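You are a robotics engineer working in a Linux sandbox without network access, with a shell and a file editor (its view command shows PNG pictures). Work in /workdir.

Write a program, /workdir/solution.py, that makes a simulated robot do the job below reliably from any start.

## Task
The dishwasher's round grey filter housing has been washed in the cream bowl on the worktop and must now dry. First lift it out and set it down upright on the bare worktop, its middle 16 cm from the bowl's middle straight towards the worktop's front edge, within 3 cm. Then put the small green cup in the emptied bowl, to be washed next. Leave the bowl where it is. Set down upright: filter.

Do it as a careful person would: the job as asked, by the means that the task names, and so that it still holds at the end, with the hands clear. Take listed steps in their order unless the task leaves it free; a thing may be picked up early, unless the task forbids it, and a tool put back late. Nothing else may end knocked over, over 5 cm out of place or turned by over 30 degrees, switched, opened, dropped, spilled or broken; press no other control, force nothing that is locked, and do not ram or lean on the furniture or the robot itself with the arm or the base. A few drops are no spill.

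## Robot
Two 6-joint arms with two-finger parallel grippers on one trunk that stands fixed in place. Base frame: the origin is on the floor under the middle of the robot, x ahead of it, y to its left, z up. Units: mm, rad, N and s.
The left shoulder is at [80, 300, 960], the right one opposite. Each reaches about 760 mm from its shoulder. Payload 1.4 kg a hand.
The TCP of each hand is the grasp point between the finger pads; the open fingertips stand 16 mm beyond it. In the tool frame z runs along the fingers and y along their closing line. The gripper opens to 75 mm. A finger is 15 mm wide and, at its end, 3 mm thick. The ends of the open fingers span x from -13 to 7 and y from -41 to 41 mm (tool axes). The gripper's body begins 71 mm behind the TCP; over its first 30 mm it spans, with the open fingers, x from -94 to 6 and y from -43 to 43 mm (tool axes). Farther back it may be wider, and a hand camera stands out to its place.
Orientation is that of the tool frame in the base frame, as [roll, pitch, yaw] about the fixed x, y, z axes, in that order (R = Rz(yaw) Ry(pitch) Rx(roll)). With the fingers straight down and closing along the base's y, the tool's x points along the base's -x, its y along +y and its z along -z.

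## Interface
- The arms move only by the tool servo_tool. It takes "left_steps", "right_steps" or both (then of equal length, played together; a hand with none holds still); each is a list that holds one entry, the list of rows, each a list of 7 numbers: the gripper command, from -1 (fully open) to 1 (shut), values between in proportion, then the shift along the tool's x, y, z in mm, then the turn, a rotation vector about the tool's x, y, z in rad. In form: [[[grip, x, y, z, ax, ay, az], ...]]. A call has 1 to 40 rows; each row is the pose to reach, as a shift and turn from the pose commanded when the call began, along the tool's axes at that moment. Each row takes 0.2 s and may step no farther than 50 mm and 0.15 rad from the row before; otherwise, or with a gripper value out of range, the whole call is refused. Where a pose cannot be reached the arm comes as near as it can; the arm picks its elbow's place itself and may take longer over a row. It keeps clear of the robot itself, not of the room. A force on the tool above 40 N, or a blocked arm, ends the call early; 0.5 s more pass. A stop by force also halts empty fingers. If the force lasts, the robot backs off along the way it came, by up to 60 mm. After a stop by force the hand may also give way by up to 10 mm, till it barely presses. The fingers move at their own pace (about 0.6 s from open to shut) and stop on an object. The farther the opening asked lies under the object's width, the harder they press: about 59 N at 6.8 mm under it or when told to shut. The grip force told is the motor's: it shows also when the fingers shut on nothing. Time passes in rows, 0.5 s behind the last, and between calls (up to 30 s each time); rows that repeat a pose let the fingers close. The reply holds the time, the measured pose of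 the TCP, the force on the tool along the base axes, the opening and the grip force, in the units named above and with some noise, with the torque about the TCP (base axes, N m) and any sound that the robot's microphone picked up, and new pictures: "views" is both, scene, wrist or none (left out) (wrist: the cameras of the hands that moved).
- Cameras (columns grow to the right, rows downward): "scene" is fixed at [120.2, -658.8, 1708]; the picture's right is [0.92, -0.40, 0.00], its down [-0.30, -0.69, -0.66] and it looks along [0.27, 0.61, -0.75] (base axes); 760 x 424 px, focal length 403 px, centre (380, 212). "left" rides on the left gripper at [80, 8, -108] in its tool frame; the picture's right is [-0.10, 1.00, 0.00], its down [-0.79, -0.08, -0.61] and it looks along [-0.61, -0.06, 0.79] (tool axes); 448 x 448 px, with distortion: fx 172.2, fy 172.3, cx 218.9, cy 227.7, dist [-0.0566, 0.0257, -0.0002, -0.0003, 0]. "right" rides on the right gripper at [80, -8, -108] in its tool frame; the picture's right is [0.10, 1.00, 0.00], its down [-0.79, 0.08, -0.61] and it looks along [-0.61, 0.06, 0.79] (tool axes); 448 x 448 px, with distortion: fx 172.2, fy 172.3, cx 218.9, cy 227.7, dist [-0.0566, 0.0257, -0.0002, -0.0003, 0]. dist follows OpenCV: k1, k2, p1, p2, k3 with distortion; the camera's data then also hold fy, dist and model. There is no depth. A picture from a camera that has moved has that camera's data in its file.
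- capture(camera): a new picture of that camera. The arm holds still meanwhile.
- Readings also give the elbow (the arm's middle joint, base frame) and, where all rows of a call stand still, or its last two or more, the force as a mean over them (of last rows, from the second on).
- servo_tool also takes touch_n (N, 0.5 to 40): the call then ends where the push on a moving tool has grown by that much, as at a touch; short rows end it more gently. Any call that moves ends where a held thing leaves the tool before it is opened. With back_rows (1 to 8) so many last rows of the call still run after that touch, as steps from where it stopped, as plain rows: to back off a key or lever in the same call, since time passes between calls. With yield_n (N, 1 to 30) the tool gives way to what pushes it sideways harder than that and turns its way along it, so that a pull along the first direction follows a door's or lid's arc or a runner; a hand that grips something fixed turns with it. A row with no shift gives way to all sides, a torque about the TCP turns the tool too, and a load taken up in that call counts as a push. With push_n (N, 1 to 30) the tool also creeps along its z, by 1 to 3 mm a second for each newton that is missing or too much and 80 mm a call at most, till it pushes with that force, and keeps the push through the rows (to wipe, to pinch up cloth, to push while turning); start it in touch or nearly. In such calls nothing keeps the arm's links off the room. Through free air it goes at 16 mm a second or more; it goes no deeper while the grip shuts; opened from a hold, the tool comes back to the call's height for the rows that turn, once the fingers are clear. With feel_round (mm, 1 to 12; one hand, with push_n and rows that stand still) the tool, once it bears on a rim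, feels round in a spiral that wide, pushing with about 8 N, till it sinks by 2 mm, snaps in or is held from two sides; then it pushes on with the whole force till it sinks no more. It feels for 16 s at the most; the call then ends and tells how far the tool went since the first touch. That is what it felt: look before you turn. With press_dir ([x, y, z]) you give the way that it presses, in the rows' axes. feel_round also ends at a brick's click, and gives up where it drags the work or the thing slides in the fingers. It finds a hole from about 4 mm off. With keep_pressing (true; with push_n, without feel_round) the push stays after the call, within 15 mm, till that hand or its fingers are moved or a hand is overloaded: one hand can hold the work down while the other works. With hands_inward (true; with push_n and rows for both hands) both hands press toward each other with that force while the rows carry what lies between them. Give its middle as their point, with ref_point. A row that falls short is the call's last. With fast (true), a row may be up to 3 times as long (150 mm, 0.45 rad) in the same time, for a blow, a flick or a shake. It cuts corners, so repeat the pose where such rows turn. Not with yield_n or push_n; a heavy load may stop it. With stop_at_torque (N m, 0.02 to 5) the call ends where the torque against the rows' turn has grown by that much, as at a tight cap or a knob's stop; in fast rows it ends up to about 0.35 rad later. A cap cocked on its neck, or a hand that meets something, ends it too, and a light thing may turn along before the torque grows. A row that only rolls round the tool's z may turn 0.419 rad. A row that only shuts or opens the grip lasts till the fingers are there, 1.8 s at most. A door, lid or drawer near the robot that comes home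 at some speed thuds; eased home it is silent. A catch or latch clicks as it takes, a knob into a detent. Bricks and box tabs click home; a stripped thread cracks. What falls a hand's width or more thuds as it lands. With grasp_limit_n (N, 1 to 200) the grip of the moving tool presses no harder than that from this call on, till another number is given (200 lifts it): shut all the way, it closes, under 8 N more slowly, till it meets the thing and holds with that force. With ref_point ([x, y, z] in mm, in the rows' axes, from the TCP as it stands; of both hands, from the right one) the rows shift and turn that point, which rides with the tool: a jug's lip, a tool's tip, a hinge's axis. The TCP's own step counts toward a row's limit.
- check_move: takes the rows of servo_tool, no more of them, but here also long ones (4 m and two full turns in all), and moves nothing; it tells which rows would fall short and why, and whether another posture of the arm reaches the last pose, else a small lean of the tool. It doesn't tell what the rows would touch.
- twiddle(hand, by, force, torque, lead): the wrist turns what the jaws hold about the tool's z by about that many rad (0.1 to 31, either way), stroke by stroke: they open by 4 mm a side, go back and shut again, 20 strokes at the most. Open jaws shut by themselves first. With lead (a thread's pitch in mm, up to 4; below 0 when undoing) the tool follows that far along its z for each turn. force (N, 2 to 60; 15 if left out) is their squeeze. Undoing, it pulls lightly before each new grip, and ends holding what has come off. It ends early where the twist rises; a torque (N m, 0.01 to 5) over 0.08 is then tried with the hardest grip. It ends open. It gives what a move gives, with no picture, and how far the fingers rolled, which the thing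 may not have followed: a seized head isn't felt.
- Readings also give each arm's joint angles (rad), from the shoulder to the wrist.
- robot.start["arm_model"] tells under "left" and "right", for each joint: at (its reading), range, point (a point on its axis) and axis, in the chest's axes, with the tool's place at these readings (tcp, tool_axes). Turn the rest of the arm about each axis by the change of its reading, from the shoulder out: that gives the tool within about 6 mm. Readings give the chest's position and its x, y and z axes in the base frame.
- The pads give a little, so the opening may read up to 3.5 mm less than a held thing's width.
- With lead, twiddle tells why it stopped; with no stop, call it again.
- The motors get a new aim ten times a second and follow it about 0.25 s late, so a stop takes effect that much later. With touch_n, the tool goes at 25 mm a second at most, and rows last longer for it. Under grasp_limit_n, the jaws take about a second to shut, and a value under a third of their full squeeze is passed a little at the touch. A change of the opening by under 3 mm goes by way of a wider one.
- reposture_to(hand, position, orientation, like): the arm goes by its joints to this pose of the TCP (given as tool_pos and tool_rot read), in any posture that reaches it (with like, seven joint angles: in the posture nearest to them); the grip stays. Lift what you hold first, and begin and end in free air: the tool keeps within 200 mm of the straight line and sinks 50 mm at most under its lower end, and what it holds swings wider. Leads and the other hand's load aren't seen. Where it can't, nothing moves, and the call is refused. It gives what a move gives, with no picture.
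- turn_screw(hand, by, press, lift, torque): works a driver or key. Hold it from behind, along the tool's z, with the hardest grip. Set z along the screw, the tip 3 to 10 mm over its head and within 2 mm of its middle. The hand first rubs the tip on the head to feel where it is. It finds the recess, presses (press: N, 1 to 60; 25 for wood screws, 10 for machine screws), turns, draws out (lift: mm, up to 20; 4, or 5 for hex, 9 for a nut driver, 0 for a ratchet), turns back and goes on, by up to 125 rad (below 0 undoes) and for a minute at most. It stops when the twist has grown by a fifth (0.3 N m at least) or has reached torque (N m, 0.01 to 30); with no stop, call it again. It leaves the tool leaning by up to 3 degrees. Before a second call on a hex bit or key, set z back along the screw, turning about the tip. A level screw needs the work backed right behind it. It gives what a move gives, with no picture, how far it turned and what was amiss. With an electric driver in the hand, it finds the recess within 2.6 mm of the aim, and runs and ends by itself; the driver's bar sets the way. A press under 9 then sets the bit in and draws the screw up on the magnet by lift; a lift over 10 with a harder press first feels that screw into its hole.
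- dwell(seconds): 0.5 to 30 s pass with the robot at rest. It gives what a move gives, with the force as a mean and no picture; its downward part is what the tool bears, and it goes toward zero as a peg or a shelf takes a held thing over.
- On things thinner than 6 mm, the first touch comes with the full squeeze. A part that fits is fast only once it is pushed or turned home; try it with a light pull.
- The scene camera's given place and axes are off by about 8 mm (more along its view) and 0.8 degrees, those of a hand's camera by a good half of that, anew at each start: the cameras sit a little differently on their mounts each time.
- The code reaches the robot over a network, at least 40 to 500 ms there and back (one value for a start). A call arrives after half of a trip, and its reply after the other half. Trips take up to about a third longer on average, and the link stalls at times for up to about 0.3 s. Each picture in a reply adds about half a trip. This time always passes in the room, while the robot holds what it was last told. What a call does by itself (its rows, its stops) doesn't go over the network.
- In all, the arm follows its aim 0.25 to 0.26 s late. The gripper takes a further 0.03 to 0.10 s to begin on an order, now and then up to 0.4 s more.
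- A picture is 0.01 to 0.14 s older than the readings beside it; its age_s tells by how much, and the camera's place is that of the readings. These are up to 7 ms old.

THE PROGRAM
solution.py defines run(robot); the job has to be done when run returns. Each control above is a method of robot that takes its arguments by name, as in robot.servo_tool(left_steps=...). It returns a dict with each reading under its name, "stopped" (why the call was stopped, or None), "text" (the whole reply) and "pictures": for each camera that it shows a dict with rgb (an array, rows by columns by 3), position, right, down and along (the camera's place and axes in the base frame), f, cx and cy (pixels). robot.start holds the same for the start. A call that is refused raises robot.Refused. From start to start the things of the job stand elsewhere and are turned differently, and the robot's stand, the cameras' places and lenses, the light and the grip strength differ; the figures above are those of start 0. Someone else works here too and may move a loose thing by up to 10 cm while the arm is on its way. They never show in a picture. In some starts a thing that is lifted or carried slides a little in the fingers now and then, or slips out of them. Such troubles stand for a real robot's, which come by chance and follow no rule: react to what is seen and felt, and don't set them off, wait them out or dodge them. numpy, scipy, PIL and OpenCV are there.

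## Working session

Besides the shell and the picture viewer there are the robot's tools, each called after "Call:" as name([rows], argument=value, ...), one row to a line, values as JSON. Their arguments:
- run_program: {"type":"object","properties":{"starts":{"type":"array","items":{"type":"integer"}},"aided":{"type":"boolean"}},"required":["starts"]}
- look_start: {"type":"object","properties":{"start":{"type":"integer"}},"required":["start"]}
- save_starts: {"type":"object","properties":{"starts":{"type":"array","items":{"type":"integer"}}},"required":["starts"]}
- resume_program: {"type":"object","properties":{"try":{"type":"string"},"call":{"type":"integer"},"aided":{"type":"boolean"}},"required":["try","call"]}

Start 0 reads:
clock: 0.0
left_tool_pos: [306.2, 300.6, 1033.6]
left_tool_rot: [-3.135, 0.007, -3.141]
left_force: [0.2, 0.1, 0.0]
left_wrist_torque: [-0.02, -0.02, 0.01]
left_gripper_width: 75.0
left_grip_force: 0.1
left_joint angles: [-0.005, 0.082, 0.0, 1.525, 1.527, 1.564, -0.007]
left_elbow: [101.2, 300.4, 1221.5]
right_tool_pos: [237.9, -461.2, 1034.0]
right_tool_rot: [3.14, 0.005, 3.136]
right_force: [-0.5, 0.1, -0.6]
right_wrist_torque: [-0.02, -0.04, -0.03]
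right_gripper_width: 75.1
right_grip_force: 0.0
right_joint angles: [-0.632, 0.024, 0.0, 1.585, 1.529, 1.566, -0.627]
right_elbow: [83.0, -318.0, 1224.3]
chest position: [0.1, 0.1, 960.0]
chest axes: [[1.0, 0.0, 0.0], [0.0, 1.0, 0.0], [0.0, 0.0, 1.0]]
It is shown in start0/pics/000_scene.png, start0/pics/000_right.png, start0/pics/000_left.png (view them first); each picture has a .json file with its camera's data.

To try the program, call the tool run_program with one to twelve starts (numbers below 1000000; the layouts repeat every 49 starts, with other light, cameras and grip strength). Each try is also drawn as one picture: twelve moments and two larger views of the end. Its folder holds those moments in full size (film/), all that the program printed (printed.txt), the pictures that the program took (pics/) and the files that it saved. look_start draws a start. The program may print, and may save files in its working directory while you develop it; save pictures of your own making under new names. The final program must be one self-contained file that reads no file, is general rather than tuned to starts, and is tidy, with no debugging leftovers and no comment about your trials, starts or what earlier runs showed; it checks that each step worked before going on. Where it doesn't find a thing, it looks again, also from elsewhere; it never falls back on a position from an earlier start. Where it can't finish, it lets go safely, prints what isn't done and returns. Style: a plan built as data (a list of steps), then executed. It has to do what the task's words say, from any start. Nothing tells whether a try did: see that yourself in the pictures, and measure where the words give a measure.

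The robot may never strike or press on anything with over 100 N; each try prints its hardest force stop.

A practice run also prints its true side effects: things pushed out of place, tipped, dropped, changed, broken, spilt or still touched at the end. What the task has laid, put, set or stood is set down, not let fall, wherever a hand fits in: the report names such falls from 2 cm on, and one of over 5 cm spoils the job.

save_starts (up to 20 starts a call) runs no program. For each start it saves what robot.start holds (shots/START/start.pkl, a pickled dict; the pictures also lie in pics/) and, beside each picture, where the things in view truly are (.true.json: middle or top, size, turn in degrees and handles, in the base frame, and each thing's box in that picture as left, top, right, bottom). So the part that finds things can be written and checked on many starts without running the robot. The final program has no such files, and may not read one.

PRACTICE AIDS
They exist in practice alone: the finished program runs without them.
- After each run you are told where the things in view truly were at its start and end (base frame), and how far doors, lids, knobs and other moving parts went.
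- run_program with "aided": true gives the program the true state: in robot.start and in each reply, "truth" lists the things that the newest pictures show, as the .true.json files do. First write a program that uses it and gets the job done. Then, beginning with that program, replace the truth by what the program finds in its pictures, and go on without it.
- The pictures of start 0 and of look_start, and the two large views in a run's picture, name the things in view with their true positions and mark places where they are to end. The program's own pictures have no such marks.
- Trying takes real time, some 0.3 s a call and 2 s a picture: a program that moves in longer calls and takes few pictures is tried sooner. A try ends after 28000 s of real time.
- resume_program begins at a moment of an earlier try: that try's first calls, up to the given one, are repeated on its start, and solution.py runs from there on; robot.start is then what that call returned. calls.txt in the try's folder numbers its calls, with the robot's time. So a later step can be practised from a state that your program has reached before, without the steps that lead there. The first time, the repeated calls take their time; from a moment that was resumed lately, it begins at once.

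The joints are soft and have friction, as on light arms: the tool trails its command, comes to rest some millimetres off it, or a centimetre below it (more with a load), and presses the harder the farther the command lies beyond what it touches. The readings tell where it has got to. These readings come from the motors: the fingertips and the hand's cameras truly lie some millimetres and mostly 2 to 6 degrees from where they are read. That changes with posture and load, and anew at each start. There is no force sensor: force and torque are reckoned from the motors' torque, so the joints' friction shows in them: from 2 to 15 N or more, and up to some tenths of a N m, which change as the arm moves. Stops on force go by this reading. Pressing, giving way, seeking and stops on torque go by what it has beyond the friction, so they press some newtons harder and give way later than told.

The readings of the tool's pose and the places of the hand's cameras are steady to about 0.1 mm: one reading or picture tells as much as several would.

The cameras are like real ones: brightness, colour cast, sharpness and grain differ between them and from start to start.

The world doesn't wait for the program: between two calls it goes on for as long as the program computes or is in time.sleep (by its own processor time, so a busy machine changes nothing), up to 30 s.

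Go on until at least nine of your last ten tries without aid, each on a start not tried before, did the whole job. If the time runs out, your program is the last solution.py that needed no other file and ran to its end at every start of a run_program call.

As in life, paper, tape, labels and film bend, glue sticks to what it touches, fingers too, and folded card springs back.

```bash
cd /workdir; ls -laR . | head -50; cat start0/pics/*.json; nproc; python3 -c "import cv2, numpy, scipy; print(cv2.__version__, numpy.__version__, scipy.__version__)"; pip list 2>/dev/null
```

```text
.:
total 16
drwxr-xr-x  4 agent agent 4096 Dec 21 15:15 .
drwxr-xr-x 22 root  root  4096 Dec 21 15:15 ..
drwxr-xr-x  2 agent agent 4096 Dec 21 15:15 pics
drwxr-xr-x  3 agent agent 4096 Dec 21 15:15 start0

./pics:
total 8
drwxr-xr-x 2 agent agent 4096 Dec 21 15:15 .
drwxr-xr-x 4 agent agent 4096 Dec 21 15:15 ..

./start0:
total 12
drwxr-xr-x 3 agent agent 4096 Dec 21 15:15 .
drwxr-xr-x 4 agent agent 4096 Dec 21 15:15 ..
drwxr-xr-x 2 agent agent 4096 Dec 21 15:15 pics

./start0/pics:
total 1108
drwxr-xr-x 2 agent agent   4096 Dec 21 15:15 .
drwxr-xr-x 3 agent agent   4096 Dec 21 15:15 ..
-rw-r--r-- 1 agent agent    278 Jan  1  1970 000_left.json
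-rw-r--r-- 1 agent agent 266724 Jan  1  1970 000_left.png
-rw-r--r-- 1 agent agent    277 Jan  1  1970 000_right.json
-rw-r--r-- 1 agent agent 287658 Jan  1  1970 000_right.png
-rw-r--r-- 1 agent agent    196 Jan  1  1970 000_scene.json
-rw-r--r-- 1 agent agent 552317 Jan  1  1970 000_scene.png
{"position": [225.1, 309.2, 1141.0], "right": [0.0973, 0.9953, -0.0076], "down": [0.7839, -0.0719, 0.6166], "along": [0.6132, -0.0659, -0.7872], "f": 172.2, "cx": 218.9, "cy": 227.7, "fy": 172.3, "dist": [-0.0566, 0.0257, -0.0002, -0.0003, 0], "model": "radial", "age_s": 0.095}{"position": [156.3, -469.1, 1141.7], "right": [-0.0926, 0.9957, 0.0005], "down": [0.7851, 0.0726, 0.6151], "along": [0.6125, 0.0574, -0.7885], "f": 172.2, "cx": 218.9, "cy": 227.7, "fy": 172.3, "dist": [-0.0566, 0.0257, -0.0002, -0.0003, 0], "model": "radial", "age_s": 0.097}{"position": [120.2, -658.8, 1708.0], "right": [0.9152, -0.4031, 0.0], "down": [-0.3023, -0.6863, -0.6616], "along": [0.2667, 0.6054, -0.7499], "f": 403.2, "cx": 380.0, "cy": 212.0, "age_s": 0.08}2
4.12.0 2.3.5 1.16.1
```

View /workdir/start0/pics/000_scene.png

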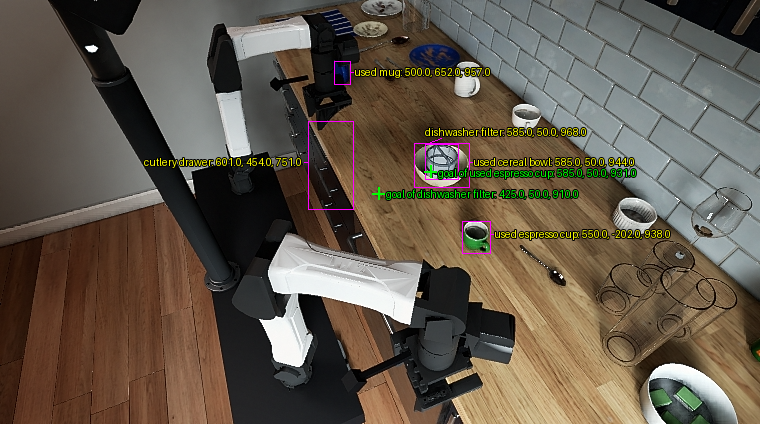

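View /workdir/start0/pics/000_right.png

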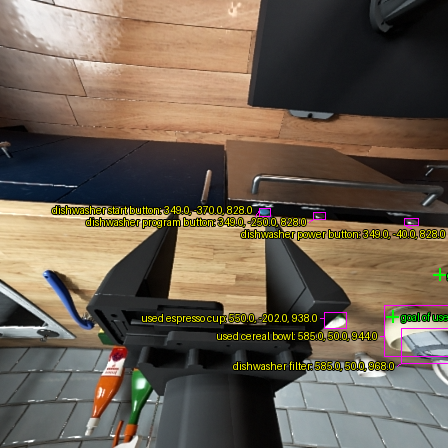

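View /workdir/start0/pics/000_left.png

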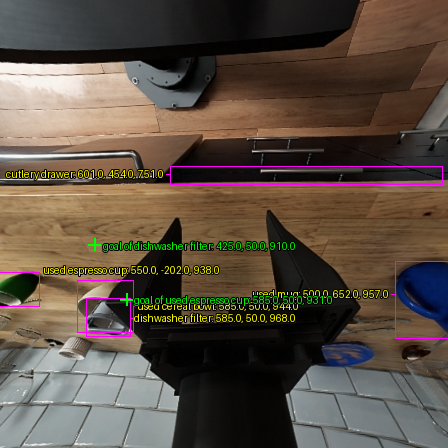

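Call:
save_starts(starts=[0,1,2,3,4,5,6,7,8,9,10,11,12,13,14,15,16,17,18,19])

```text
shots/0: start.pkl, pics/000_scene.true.json, pics/000_right.true.json, pics/000_left.true.json
shots/1: start.pkl, pics/000_scene.true.json, pics/000_right.true.json, pics/000_left.true.json
shots/2: start.pkl, pics/000_scene.true.json, pics/000_right.true.json, pics/000_left.true.json
shots/3: start.pkl, pics/000_scene.true.json, pics/000_right.true.json, pics/000_left.true.json
shots/4: start.pkl, pics/000_scene.true.json, pics/000_right.true.json, pics/000_left.true.json
shots/5: start.pkl, pics/000_scene.true.json, pics/000_right.true.json, pics/000_left.true.json
shots/6: start.pkl, pics/000_scene.true.json, pics/000_right.true.json, pics/000_left.true.json
shots/7: start.pkl, pics/000_scene.true.json, pics/000_right.true.json, pics/000_left.true.json
shots/8: start.pkl, pics/000_scene.true.json, pics/000_right.true.json, pics/000_left.true.json
shots/9: start.pkl, pics/000_scene.true.json, pics/000_right.true.json, pics/000_left.true.json
shots/10: start.pkl, pics/000_scene.true.json, pics/000_right.true.json, pics/000_left.true.json
shots/11: start.pkl, pics/000_scene.true.json, pics/000_right.true.json, pics/000_left.true.json
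shots/12: start.pkl, pics/000_scene.true.json, pics/000_right.true.json, pics/000_left.true.json
shots/13: start.pkl, pics/000_scene.true.json, pics/000_right.true.json, pics/000_left.true.json
shots/14: start.pkl, pics/000_scene.true.json, pics/000_right.true.json, pics/000_left.true.json
shots/15: start.pkl, pics/000_scene.true.json, pics/000_right.true.json, pics/000_left.true.json
shots/16: start.pkl, pics/000_scene.true.json, pics/000_right.true.json, pics/000_left.true.json
shots/17: start.pkl, pics/000_scene.true.json, pics/000_right.true.json, pics/000_left.true.json
shots/18: start.pkl, pics/000_scene.true.json, pics/000_right.true.json, pics/000_left.true.json
shots/19: start.pkl, pics/000_scene.true.json, pics/000_right.true.json, pics/000_left.true.json
```

Call:
look_start(start=1)

```text
clock: 0.0
left_tool_pos: [318.2, 299.6, 1031.4]
left_tool_rot: [3.135, 0.054, 3.131]
left_force: [-0.1, 0.1, -0.4]
left_wrist_torque: [0.04, -0.02, -0.02]
left_gripper_width: 75.1
left_grip_force: 0.1
left_joint angles: [0.005, 0.082, 0.0, 1.525, 1.478, 1.578, -0.005]
left_elbow: [102.1, 302.2, 1223.6]
right_tool_pos: [236.6, -463.1, 1034.2]
right_tool_rot: [-3.131, -0.002, 3.136]
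right_force: [0.5, -0.7, 0.8]
right_wrist_torque: [0.02, -0.02, -0.02]
right_gripper_width: 74.8
right_grip_force: 0.1
right_joint angles: [-0.632, 0.024, 0.0, 1.585, 1.529, 1.581, -0.625]
right_elbow: [81.6, -317.0, 1224.2]
chest position: [0.1, 0.1, 960.0]
chest axes: [[1.0, 0.0, 0.0], [0.0, 1.0, 0.0], [0.0, 0.0, 1.0]]
pictures: runs/002_start1/pics/000_scene.png, runs/002_start1/pics/000_right.png, runs/002_start1/pics/000_left.png
```

```bash
cd /workdir; ls shots/0 shots/0/pics; cat shots/0/pics/000_scene.true.json; echo; python3 -c "
import pickle
d=pickle.load(open('shots/0/start.pkl','rb'))
for k,v in d.items():
    if k=='pictures':
        for c,p in v.items(): print(c,{a:(b if a!='rgb' else b.shape) for a,b in p.items()})
    else: print(repr(k),':',v)
"
```

```text
shots/0:
pics
start.pkl

shots/0/pics:
000_left.json
000_left.png
000_left.true.json
000_right.json
000_right.png
000_right.true.json
000_scene.json
000_scene.png
000_scene.true.json
{"time_s": 0.0, "things": [{"name": "dishwasher filter", "centre": [585.0, 50.0, 968.0], "size": [90.0, 82.0, 88.0], "yaw": -90.0, "tilt": 0, "foot_top_z": [924.0, 1012.0], "box": [425, 144, 458, 179]}, {"name": "kitchen unit worktop", "top": [689.0, 183.0, 910.0], "size": [2273.0, 694.0], "yaw": -90.0}, {"name": "used espresso cup", "centre": [550.0, -202.0, 938.0], "size": [84.0, 60.0, 56.0], "yaw": -85.0, "tilt": 0, "foot_top_z": [910.0, 966.0], "handles": [[554.0, -240.0, 947.0]], "box": [462, 221, 490, 253]}, {"name": "used cereal bowl", "centre": [585.0, 50.0, 944.0], "size": [150.0, 148.0, 68.0], "yaw": -90.0, "tilt": 0, "foot_top_z": [910.0, 978.0], "box": [414, 143, 469, 187]}, {"name": "dishwasher start button", "centre": [349.0, -370.0, 828.0], "handles": [[346.0, -370.0, 828.0]], "moves": "slides", "axis":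 [1.0, 0.0, 0.0], "now": -0.0, "shut_open": [0.0, 3.0]}, {"name": "dishwasher program button", "centre": [349.0, -250.0, 828.0], "handles": [[346.0, -250.0, 828.0]], "moves": "slides", "axis": [1.0, 0.0, 0.0], "now": -0.0, "shut_open": [0.0, 3.0]}, {"name": "dishwasher power button", "centre": [349.0, -40.0, 828.0], "handles": [[346.0, -40.0, 828.0]], "moves": "slides", "axis": [1.0, 0.0, 0.0], "now": -0.0, "shut_open": [0.0, 3.0]}, {"name": "used mug", "centre": [500.0, 652.0, 957.0], "size": [116.0, 78.0, 95.0], "yaw": -90.0, "tilt": 0, "foot_top_z": [910.0, 1005.0], "handles": [[500.0, 598.0, 965.0]], "box": [334, 61, 350, 84]}, {"name": "cutlery drawer", "centre": [601.0, 454.0, 751.0], "handles": [[334.0, 455.0, 806.0]], "moves": "slides", "axis": [-1.0, 0.0, 0.0], "now": 0.0, "shut_open": [0.0, 420.0], "box": [308, 121, 353, 209]}]}
'stopped' : None
'text' : clock: 0.0
left_tool_pos: [306.2, 300.6, 1033.6]
left_tool_rot: [-3.135, 0.007, -3.141]
left_force: [0.2, 0.1, 0.0]
left_wrist_torque: [-0.02, -0.02, 0.01]
left_gripper_width: 75.0
left_grip_force: 0.1
left_joint angles: [-0.005, 0.082, 0.0, 1.525, 1.527, 1.564, -0.007]
left_elbow: [101.2, 300.4, 1221.5]
right_tool_pos: [237.9, -461.2, 1034.0]
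right_tool_rot: [3.14, 0.005, 3.136]
right_force: [-0.5, 0.1, -0.6]
right_wrist_torque: [-0.02, -0.04, -0.03]
right_gripper_width: 75.1
right_grip_force: 0.0
right_joint angles: [-0.632, 0.024, 0.0, 1.585, 1.529, 1.566, -0.627]
right_elbow: [83.0, -318.0, 1224.3]
chest position: [0.1, 0.1, 960.0]
chest axes: [[1.0, 0.0, 0.0], [0.0, 1.0, 0.0], [0.0, 0.0, 1.0]]
'clock' : 0.0
'left_tool_pos' : [306.2, 300.6, 1033.6]
'left_tool_rot' : [-3.135, 0.007, -3.141]
'left_force' : [0.2, 0.1, 0.0]
'left_wrist_torque' : [-0.02, -0.02, 0.01]
'left_gripper_width' : 75.0
'left_grip_force' : 0.1
'left_joint angles' : [-0.005, 0.082, 0.0, 1.525, 1.527, 1.564, -0.007]
'left_elbow' : [101.2, 300.4, 1221.5]
'right_tool_pos' : [237.9, -461.2, 1034.0]
'right_tool_rot' : [3.14, 0.005, 3.136]
'right_force' : [-0.5, 0.1, -0.6]
'right_wrist_torque' : [-0.02, -0.04, -0.03]
'right_gripper_width' : 75.1
'right_grip_force' : 0.0
'right_joint angles' : [-0.632, 0.024, 0.0, 1.585, 1.529, 1.566, -0.627]
'right_elbow' : [83.0, -318.0, 1224.3]
'chest position' : [0.1, 0.1, 960.0]
'chest axes' : [[1.0, 0.0, 0.0], [0.0, 1.0, 0.0], [0.0, 0.0, 1.0]]
scene {'position': array([ 120.2, -658.8, 1708. ]), 'right': array([ 0.9152, -0.4031,  0.    ]), 'down': array([-0.3023, -0.6863, -0.6616]), 'along': array([ 0.2667,  0.6054, -0.7499]), 'f': 403.2, 'cx': 380.0, 'cy': 212.0, 'age_s': 0.08, 'rgb': (424, 760, 3)}
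right {'position': array([ 156.3, -469.1, 1141.7]), 'right': array([-9.260e-02,  9.957e-01,  5.000e-04]), 'down': array([0.7851, 0.0726, 0.6151]), 'along': array([ 0.6125,  0.0574, -0.7885]), 'f': 172.2, 'cx': 218.9, 'cy': 227.7, 'fy': 172.3, 'dist': array([-0.0566,  0.0257, -0.0002, -0.0003,  0.    ]), 'model': 'radial', 'age_s': 0.097, 'rgb': (448, 448, 3)}
left {'position': array([ 225.1,  309.2, 1141. ]), 'right': array([ 0.0973,  0.9953, -0.0076]), 'down': array([ 0.7839, -0.0719,  0.6166]), 'along': array([ 0.6132, -0.0659, -0.7872]), 'f': 172.2, 'cx': 218.9, 'cy': 227.7, 'fy': 172.3, 'dist': array([-0.0566,  0.0257, -0.0002, -0.0003,  0.    ]), 'model': 'radial', 'age_s': 0.095, 'rgb': (448, 448, 3)}
'arm_model' : {'left': {'at': [-0.00593, 0.08221, 0.0, 1.52524, 1.52716, 1.56329, -0.00628], 'range': [[-2.58309, 3.01942], [-1.53589, 2.05949], [0.0, 0.0], [0.03491, 3.05433], [-1.53589, 1.53589], [0.03491, 3.10669], [-2.05949, 2.05949]], 'point': [[60.0, 300.0, -40.9], [80.0, 300.1, 0.0], [80.0, 300.1, 0.0], [101.7, 300.2, 263.1], [348.7, 301.7, 314.1], [388.7, 301.9, 240.4], [349.5, 301.4, 204.8]], 'axis': [[0.0, 0.0, -1.0], [-0.0059, 1.0, 0.0], [0.0, 0.0, 0.0], [-0.0059, 1.0, 0.0], [-0.0059, 1.0, 0.0], [1.0, 0.0059, 0.007], [-0.0071, 0.0074, 0.9999]], 'slides': [False, False, False, False, False, False, False], 'tcp': [306.4, 300.5, 73.5], 'tool_axes': [[-1.0, 0.0003, -0.0071], [0.0004, 1.0, -0.0074], [0.0071, -0.0074, -0.9999]]}, 'right': {'at': [-0.63181, 0.02426, 0.0, 1.58424, 1.52908, 1.56626, -0.6264], 'range': [[-2.58309, 3.01942], [-1.53589, 2.05949], [0.0, 0.0], [0.03491, 3.05433], [-1.53589, 1.53589], [0.03491, 3.10669], [-2.05949, 2.05949]], 'point': [[60.0, -300.0, -40.9], [76.2, -311.8, 0.0], [76.2, -311.8, 0.0], [81.3, -315.6, 263.9], [280.7, -461.5,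 314.6], [312.8, -485.0, 240.8], [281.1, -461.7, 205.3]], 'axis': [[0.0, 0.0, 1.0], [0.5906, 0.8069, 0.0], [0.0, 0.0, 0.0], [0.5906, 0.8069, 0.0], [0.5906, 0.8069, 0.0], [-0.8069, 0.5906, -0.0039], [0.0058, 0.0013, -1.0]], 'slides': [False, False, False, False, False, False, False], 'tcp': [237.9, -461.2, 74.1], 'tool_axes': [[-1.0, 0.0055, -0.0058], [0.0055, 1.0, 0.0014], [0.0058, 0.0013, -1.0]]}}
```

Call:
save_starts(starts=[20,21,22,23,24,25,26,27,28,29,30,31,32,33,34,35,36,37,38,39])

```text
shots/20: start.pkl, pics/000_scene.true.json, pics/000_right.true.json, pics/000_left.true.json
shots/21: start.pkl, pics/000_scene.true.json, pics/000_right.true.json, pics/000_left.true.json
shots/22: start.pkl, pics/000_scene.true.json, pics/000_right.true.json, pics/000_left.true.json
shots/23: start.pkl, pics/000_scene.true.json, pics/000_right.true.json, pics/000_left.true.json
shots/24: start.pkl, pics/000_scene.true.json, pics/000_right.true.json, pics/000_left.true.json
shots/25: start.pkl, pics/000_scene.true.json, pics/000_right.true.json, pics/000_left.true.json
shots/26: start.pkl, pics/000_scene.true.json, pics/000_right.true.json, pics/000_left.true.json
shots/27: start.pkl, pics/000_scene.true.json, pics/000_right.true.json, pics/000_left.true.json
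shots/28: start.pkl, pics/000_scene.true.json, pics/000_right.true.json, pics/000_left.true.json
shots/29: start.pkl, pics/000_scene.true.json, pics/000_right.true.json, pics/000_left.true.json
shots/30: start.pkl, pics/000_scene.true.json, pics/000_right.true.json, pics/000_left.true.json
shots/31: start.pkl, pics/000_scene.true.json, pics/000_right.true.json, pics/000_left.true.json
shots/32: start.pkl, pics/000_scene.true.json, pics/000_right.true.json, pics/000_left.true.json
shots/33: start.pkl, pics/000_scene.true.json, pics/000_right.true.json, pics/000_left.true.json
shots/34: start.pkl, pics/000_scene.true.json, pics/000_right.true.json, pics/000_left.true.json
shots/35: start.pkl, pics/000_scene.true.json, pics/000_right.true.json, pics/000_left.true.json
shots/36: start.pkl, pics/000_scene.true.json, pics/000_right.true.json, pics/000_left.true.json
shots/37: start.pkl, pics/000_scene.true.json, pics/000_right.true.json, pics/000_left.true.json
shots/38: start.pkl, pics/000_scene.true.json, pics/000_right.true.json, pics/000_left.true.json
shots/39: start.pkl, pics/000_scene.true.json, pics/000_right.true.json, pics/000_left.true.json
```

View /workdir/runs/002_start1/pics/000_scene.png

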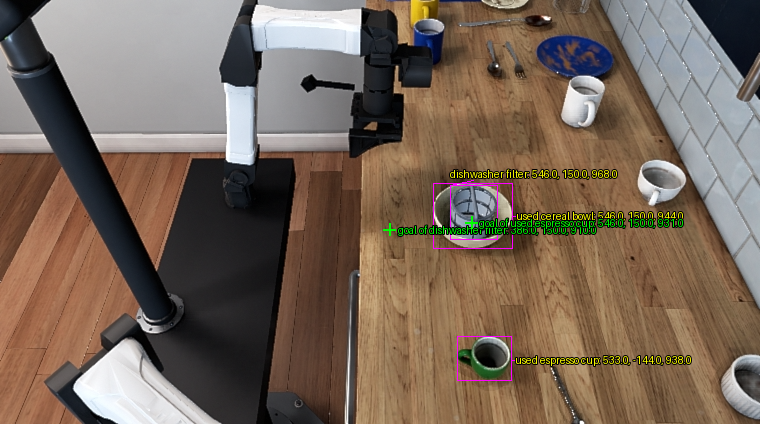

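```bash
cd /workdir; cat > tab.py <<'E'
import pickle, json, numpy as np
np.set_printoptions(precision=2,suppress=True,linewidth=200)
for s in range(40):
    d=pickle.load(open(f'shots/{s}/start.pkl','rb'))
    T={}
    for c in ['left','right','scene']:
        for t in json.load(open(f'shots/{s}/pics/000_{c}.true.json'))['things']: T[t['name']]=t
    f=T.get('dishwasher filter');c=T.get('used espresso cup');b=T.get('used cereal bowl');w=T.get('kitchen unit worktop')
    p=d['pictures']['scene']
    print(s,'F',f['centre'],f['size'],f['yaw'],'B',b['centre'],b['size'],'C',c['centre'],c['size'],c['yaw'],'W',w['top'],w['size'],w['yaw'],'cam',p['position'],p['f'],p['rgb'].shape[:2], 'dist' in p)
    if s==0: print(list(T))
E
python3 tab.py
python3 - <<'E'
from PIL import Image
import os
os.chdir('/workdir'); os.makedirs('view',exist_ok=True)
for k in range(4):
    W=Image.new('RGB',(760*2,424*5))
    for i in range(10):
        im=Image.open(f'shots/{k*10+i}/pics/000_scene.png')
        W.paste(im,((i%2)*760,(i//2)*424))
    W.save(f'view/m{k}.png')
E
```

```text
0 F [585.0, 50.0, 968.0] [90.0, 82.0, 88.0] -90.0 B [585.0, 50.0, 944.0] [150.0, 148.0, 68.0] C [550.0, -202.0, 938.0] [84.0, 60.0, 56.0] -85.0 W [689.0, 183.0, 910.0] [2273.0, 694.0] -90.0 cam [ 120.2 -658.8 1708. ] 403.2 (424, 760) False
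['dishwasher filter', 'kitchen unit worktop', 'used espresso cup', 'used cereal bowl', 'dishwasher start button', 'dishwasher program button', 'dishwasher power button', 'used mug', 'cutlery drawer']
1 F [546.0, 150.0, 968.0] [90.0, 82.0, 88.0] -90.0 B [546.0, 150.0, 944.0] [150.0, 148.0, 68.0] C [533.0, -144.0, 938.0] [84.0, 60.0, 56.0] 172.0 W [689.0, 283.0, 910.0] [2273.0, 694.0] -90.0 cam [ 367.3 -603.9 1800.7] 582.5 (424, 760) FalseTraceback (most recent call last):
  File "/workdir/tab.py", line 10, in <module>
    print(s,'F',f['centre'],f['size'],f['yaw'],'B',b['centre'],b['size'],'C',c['centre'],c['size'],c['yaw'],'W',w['top'],w['size'],w['yaw'],'cam',p['position'],p['f'],p['rgb'].shape[:2], 'dist' in p)
                                                                                                                ~^^^^^^^
TypeError: 'NoneType' object is not subscriptable
```

View /workdir/view/m0.png

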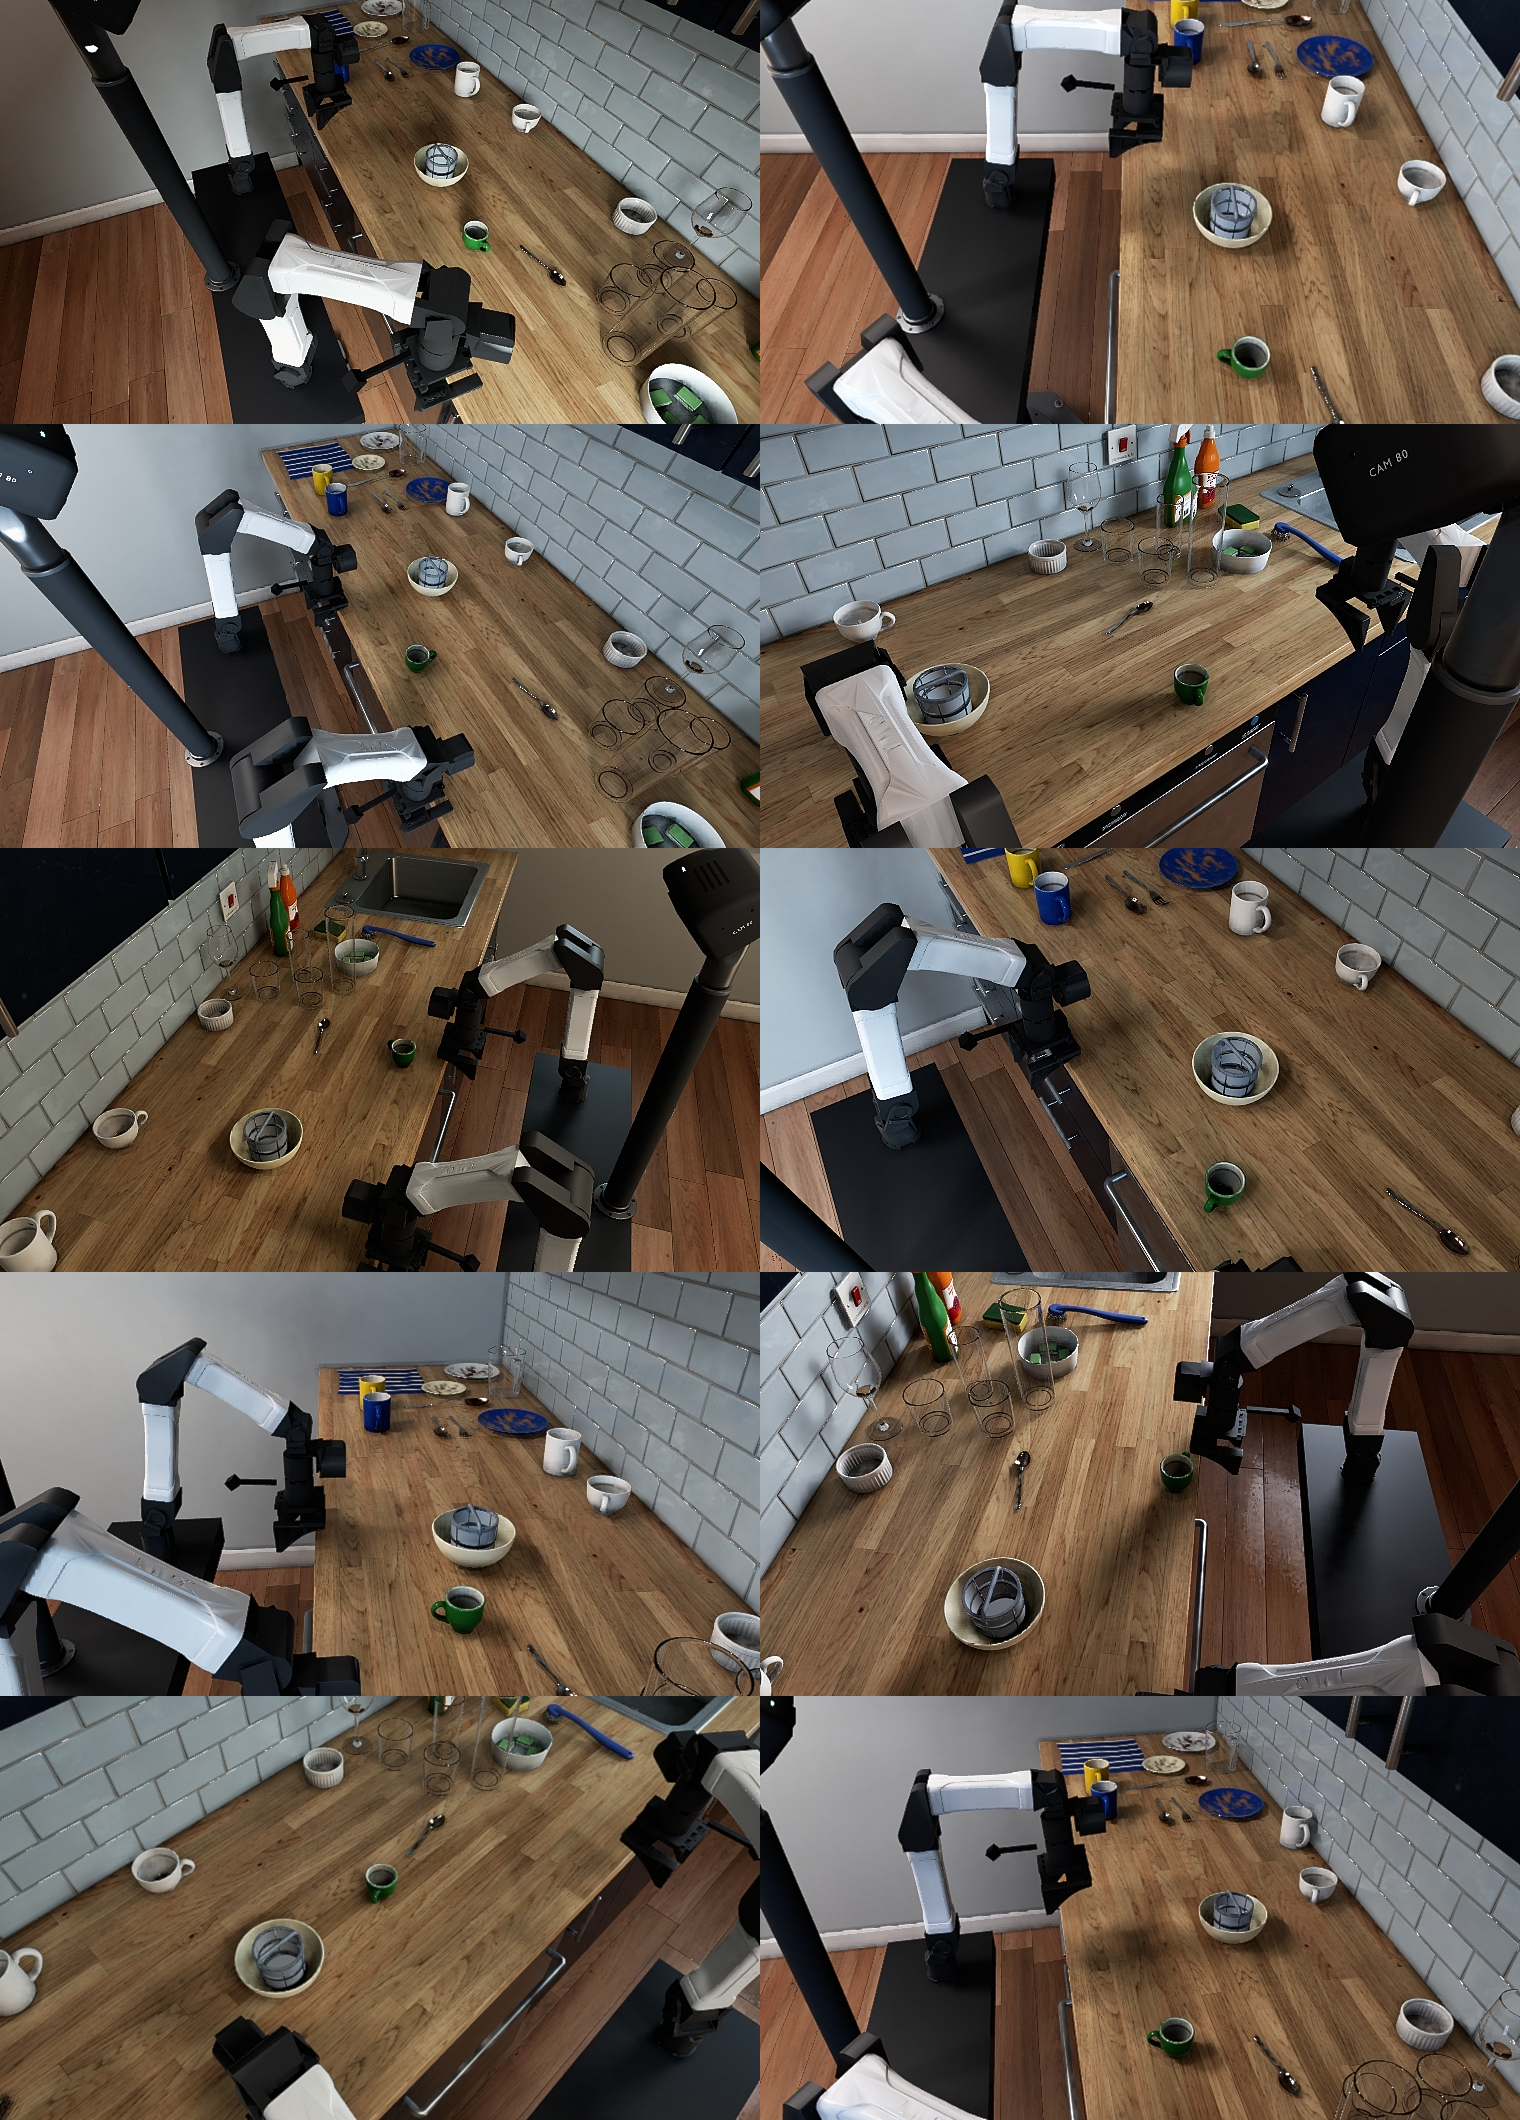

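```bash
cd /workdir; cat > tab.py <<'E'
import pickle, json, numpy as np
np.set_printoptions(precision=0,suppress=True,linewidth=200)
for s in range(40):
    d=pickle.load(open(f'shots/{s}/start.pkl','rb'))
    T={}
    for c in ['left','right','scene']:
        for t in json.load(open(f'shots/{s}/pics/000_{c}.true.json'))['things']: T[t['name']]=t
    f=T.get('dishwasher filter');c=T.get('used espresso cup');b=T.get('used cereal bowl');w=T.get('kitchen unit worktop',{})
    p=d['pictures']['scene']
    I=lambda v:[int(x) for x in v]
    print(s,'F',I(f['centre']),int(f['yaw']),f['size']==[90,82,88] and b['size']==[150,148,68] and c['size']==[84,60,56] and b['centre'][:2]==f['centre'][:2],'C',I(c['centre']),int(c['yaw']),'W',I(w.get('top',[])),w.get('yaw'),'cam',p['position'],int(p['f']), 'dist' in p,'L',I(d['left_tool_pos']),'R',I(d['right_tool_pos']),int(d['chest position'][2]))
E
python3 tab.py
python3 - <<'E'
from PIL import Image
import os,json
os.chdir('/workdir')
W=Image.new('RGB',(400*4,400*3))
for i,s in enumerate([1,3,5,7,8,6,11,12,13,14,15,16]):
    T={t['name']:t for t in json.load(open(f'shots/{s}/pics/000_scene.true.json'))['things']}
    b=T['dishwasher filter']['box'];cx,cy=(b[0]+b[2])//2,(b[1]+b[3])//2
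    im=Image.open(f'shots/{s}/pics/000_scene.png').crop((cx-55,cy-55,cx+55,cy+55)).resize((400,400),Image.BICUBIC)
    W.paste(im,((i%4)*400,(i//4)*400))
W.save('view/z.png')
E
```

```text
0 F [585, 50, 968] -90 True C [550, -202, 938] -85 W [689, 183, 910] -90.0 cam [ 120. -659. 1708.] 403 False L [306, 300, 1033] R [237, -461, 1034] 960
1 F [546, 150, 968] -90 True C [533, -144, 938] 172 W [689, 283, 910] -90.0 cam [ 367. -604. 1801.] 582 False L [318, 299, 1031] R [236, -463, 1034] 960
2 F [670, 235, 968] -90 True C [507, -15, 938] -8 W [] None cam [ 189. -508. 1711.] 374 False L [307, 300, 885] R [306, -299, 884] 960
3 F [620, 159, 968] -90 True C [400, -200, 938] 156 W [689, 233, 910] -90.0 cam [-131.  339. 1648.] 582 False L [309, 297, 1033] R [237, -462, 1034] 959
4 F [670, 137, 968] -90 True C [489, -232, 938] -28 W [739, 233, 910] -90.0 cam [ 198.  836. 1909.] 582 False L [302, 300, 888] R [304, -302, 884] 960
5 F [611, 50, 968] -90 True C [462, -121, 938] -156 W [739, 183, 910] -90.0 cam [ 157. -409. 1762.] 582 False L [308, 300, 884] R [305, -299, 883] 960
6 F [670, 142, 968] -90 True C [604, -41, 938] -177 W [739, 333, 910] -90.0 cam [ 421. -740. 1518.] 582 False L [306, 300, 884] R [306, -299, 884] 960
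7 F [670, 127, 968] -90 True C [418, -191, 938] -108 W [] None cam [ 393.  522. 1748.] 582 False L [305, 300, 884] R [305, -298, 884] 960
8 F [620, 114, 968] -90 True C [621, -128, 938] 117 W [689, 183, 910] -90.0 cam [ 133.  365. 1825.] 582 False L [306, 299, 1033] R [236, -461, 1034] 960
9 F [699, 250, 968] -90 True C [491, -46, 938] 170 W [689, 383, 910] -90.0 cam [ 317. -722. 1750.] 582 False L [303, 299, 1033] R [236, -462, 1034] 959
10 F [635, 100, 968] -90 True C [546, -96, 938] -35 W [739, 233, 910] -90.0 cam [ 118. -820. 1890.] 582 False L [307, 300, 885] R [303, -300, 884] 960
11 F [620, 142, 968] -90 True C [374, -180, 938] 32 W [689, 233, 910] -90.0 cam [ -55.  372. 1705.] 582 False L [305, 302, 1032] R [235, -459, 1033] 960
12 F [620, 51, 968] -90 True C [420, -289, 938] 159 W [689, 233, 910] -90.0 cam [  70.  400. 1765.] 460 False L [305, 302, 1031] R [236, -463, 1034] 960
13 F [632, 200, 968] -90 True C [446, -168, 938] -147 W [739, 333, 910] -90.0 cam [ 184. -472. 1734.] 382 False L [306, 299, 885] R [302, -300, 884] 960
14 F [683, 150, 968] -90 True C [478, -234, 938] 47 W [689, 283, 910] -90.0 cam [  50. -635. 1696.] 373 False L [298, 244, 1033] R [235, -460, 1035] 959
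15 F [686, 250, 968] -90 True C [492, -174, 938] -110 W [689, 383, 910] -90.0 cam [ 548. -662. 1824.] 582 False L [320, 300, 1031] R [236, -463, 1034] 960
16 F [620, 90, 968] -90 True C [512, -320, 938] -168 W [689, 283, 910] -90.0 cam [  324. -1013.  1940.] 582 False L [305, 301, 1033] R [236, -459, 1034] 960
17 F [632, 150, 968] -90 True C [478, -65, 938] -152 W [739, 283, 910] -90.0 cam [ 278. -532. 1722.] 582 False L [307, 297, 885] R [306, -302, 884] 960
18 F [620, 114, 968] -90 True C [528, -122, 938] -43 W [689, 183, 910] -90.0 cam [ 325. -814. 1610.] 582 False L [305, 299, 1031] R [236, -463, 1034] 960
19 F [620, 38, 968] -90 True C [439, -165, 938] 9 W [] None cam [  43. -629. 1683.] 404 False L [305, 297, 1032] R [238, -461, 1034] 960
20 F [670, 163, 968] -90 True C [530, -95, 938] 166 W [739, 233, 910] -90.0 cam [ 275.  633. 1630.] 582 False L [305, 302, 885] R [306, -302, 884] 960
21 F [620, 170, 968] -90 True C [613, -67, 938] -153 W [689, 233, 910] -90.0 cam [   20. -1025.  1792.] 582 False L [305, 299, 1033] R [237, -461, 1034] 960
22 F [620, 165, 968] -90 True C [483, -70, 938] -101 W [689, 383, 910] -90.0 cam [ 485. -823. 1609.] 582 False L [306, 299, 1032] R [238, -461, 1033] 959
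23 F [575, 100, 968] -90 True C [477, -211, 938] 69 W [689, 233, 910] -90.0 cam [  82.  328. 1818.] 582 False L [306, 301, 1032] R [238, -461, 1034] 960
24 F [620, -36, 968] -90 True C [558, -208, 938] 163 W [689, 183, 910] -90.0 cam [  16.  606. 2058.] 582 False L [305, 300, 1033] R [237, -461, 1034] 960
25 F [568, 150, 968] -90 True C [403, -156, 938] -156 W [689, 283, 910] -90.0 cam [ -21. -653. 2112.] 526 False L [314, 300, 1033] R [237, -461, 1033] 960
26 F [584, 150, 968] -90 True C [543, -149, 938] 15 W [739, 283, 910] -90.0 cam [ 270. -645. 1590.] 409 False L [306, 299, 885] R [307, -302, 884] 960
27 F [620, 63, 968] -90 True C [532, -113, 938] 57 W [] None cam [ 514.  631. 1647.] 582 False L [305, 300, 1032] R [237, -461, 1034] 960
28 F [670, 136, 968] -90 True C [435, -162, 938] -92 W [739, 233, 910] -90.0 cam [ 265.  698. 1513.] 582 False L [307, 298, 885] R [305, -302, 884] 959
29 F [626, 200, 968] -90 True C [501, -205, 938] 34 W [739, 333, 910] -90.0 cam [ 157. -553. 1648.] 385 False L [308, 299, 885] R [306, -300, 884] 959
30 F [620, 116, 968] -90 True C [478, -152, 938] 147 W [] None cam [ 186. -744. 1648.] 582 False L [305, 298, 1033] R [237, -461, 1033] 960
31 F [670, 178, 968] -90 True C [432, -87, 938] -9 W [739, 233, 910] -90.0 cam [ 378.  730. 1500.] 582 False L [307, 299, 885] R [306, -302, 884] 960
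32 F [670, 138, 968] -90 True C [502, -314, 938] -134 W [739, 333, 910] -90.0 cam [  31.  688. 1973.] 572 False L [307, 300, 884] R [306, -300, 884] 960
33 F [711, 250, 968] -90 True C [538, -197, 938] -146 W [689, 383, 910] -90.0 cam [ 400. -741. 1755.] 573 False L [306, 302, 1033] R [238, -460, 1034] 959
34 F [620, 150, 968] -90 True C [402, -117, 938] -61 W [689, 383, 910] -90.0 cam [ 122. -698. 1664.] 391 False L [305, 300, 1033] R [237, -461, 1034] 959
35 F [652, 150, 968] -90 True C [448, -92, 938] -13 W [] None cam [ 383. -596. 1834.] 582 False L [303, 298, 1033] R [238, -464, 1035] 960
36 F [670, 140, 968] -90 True C [432, -199, 938] 45 W [739, 333, 910] -90.0 cam [ 527. -481. 1784.] 557 False L [305, 300, 884] R [303, -302, 884] 960
37 F [683, 150, 968] -90 True C [463, -163, 938] -71 W [689, 283, 910] -90.0 cam [ 414. -711. 1753.] 582 False L [307, 302, 1033] R [237, -463, 1034] 959
38 F [670, 138, 968] -90 True C [490, -162, 938] -133 W [739, 333, 910] -90.0 cam [-327.  706. 2277.] 582 False L [305, 298, 884] R [303, -300, 884] 959
39 F [711, 350, 968] -90 True C [574, 81, 938] 177 W [689, 483, 910] -90.0 cam [  18.  309. 1893.] 582 False L [304, 300, 1032] R [236, -462, 1034] 960
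```

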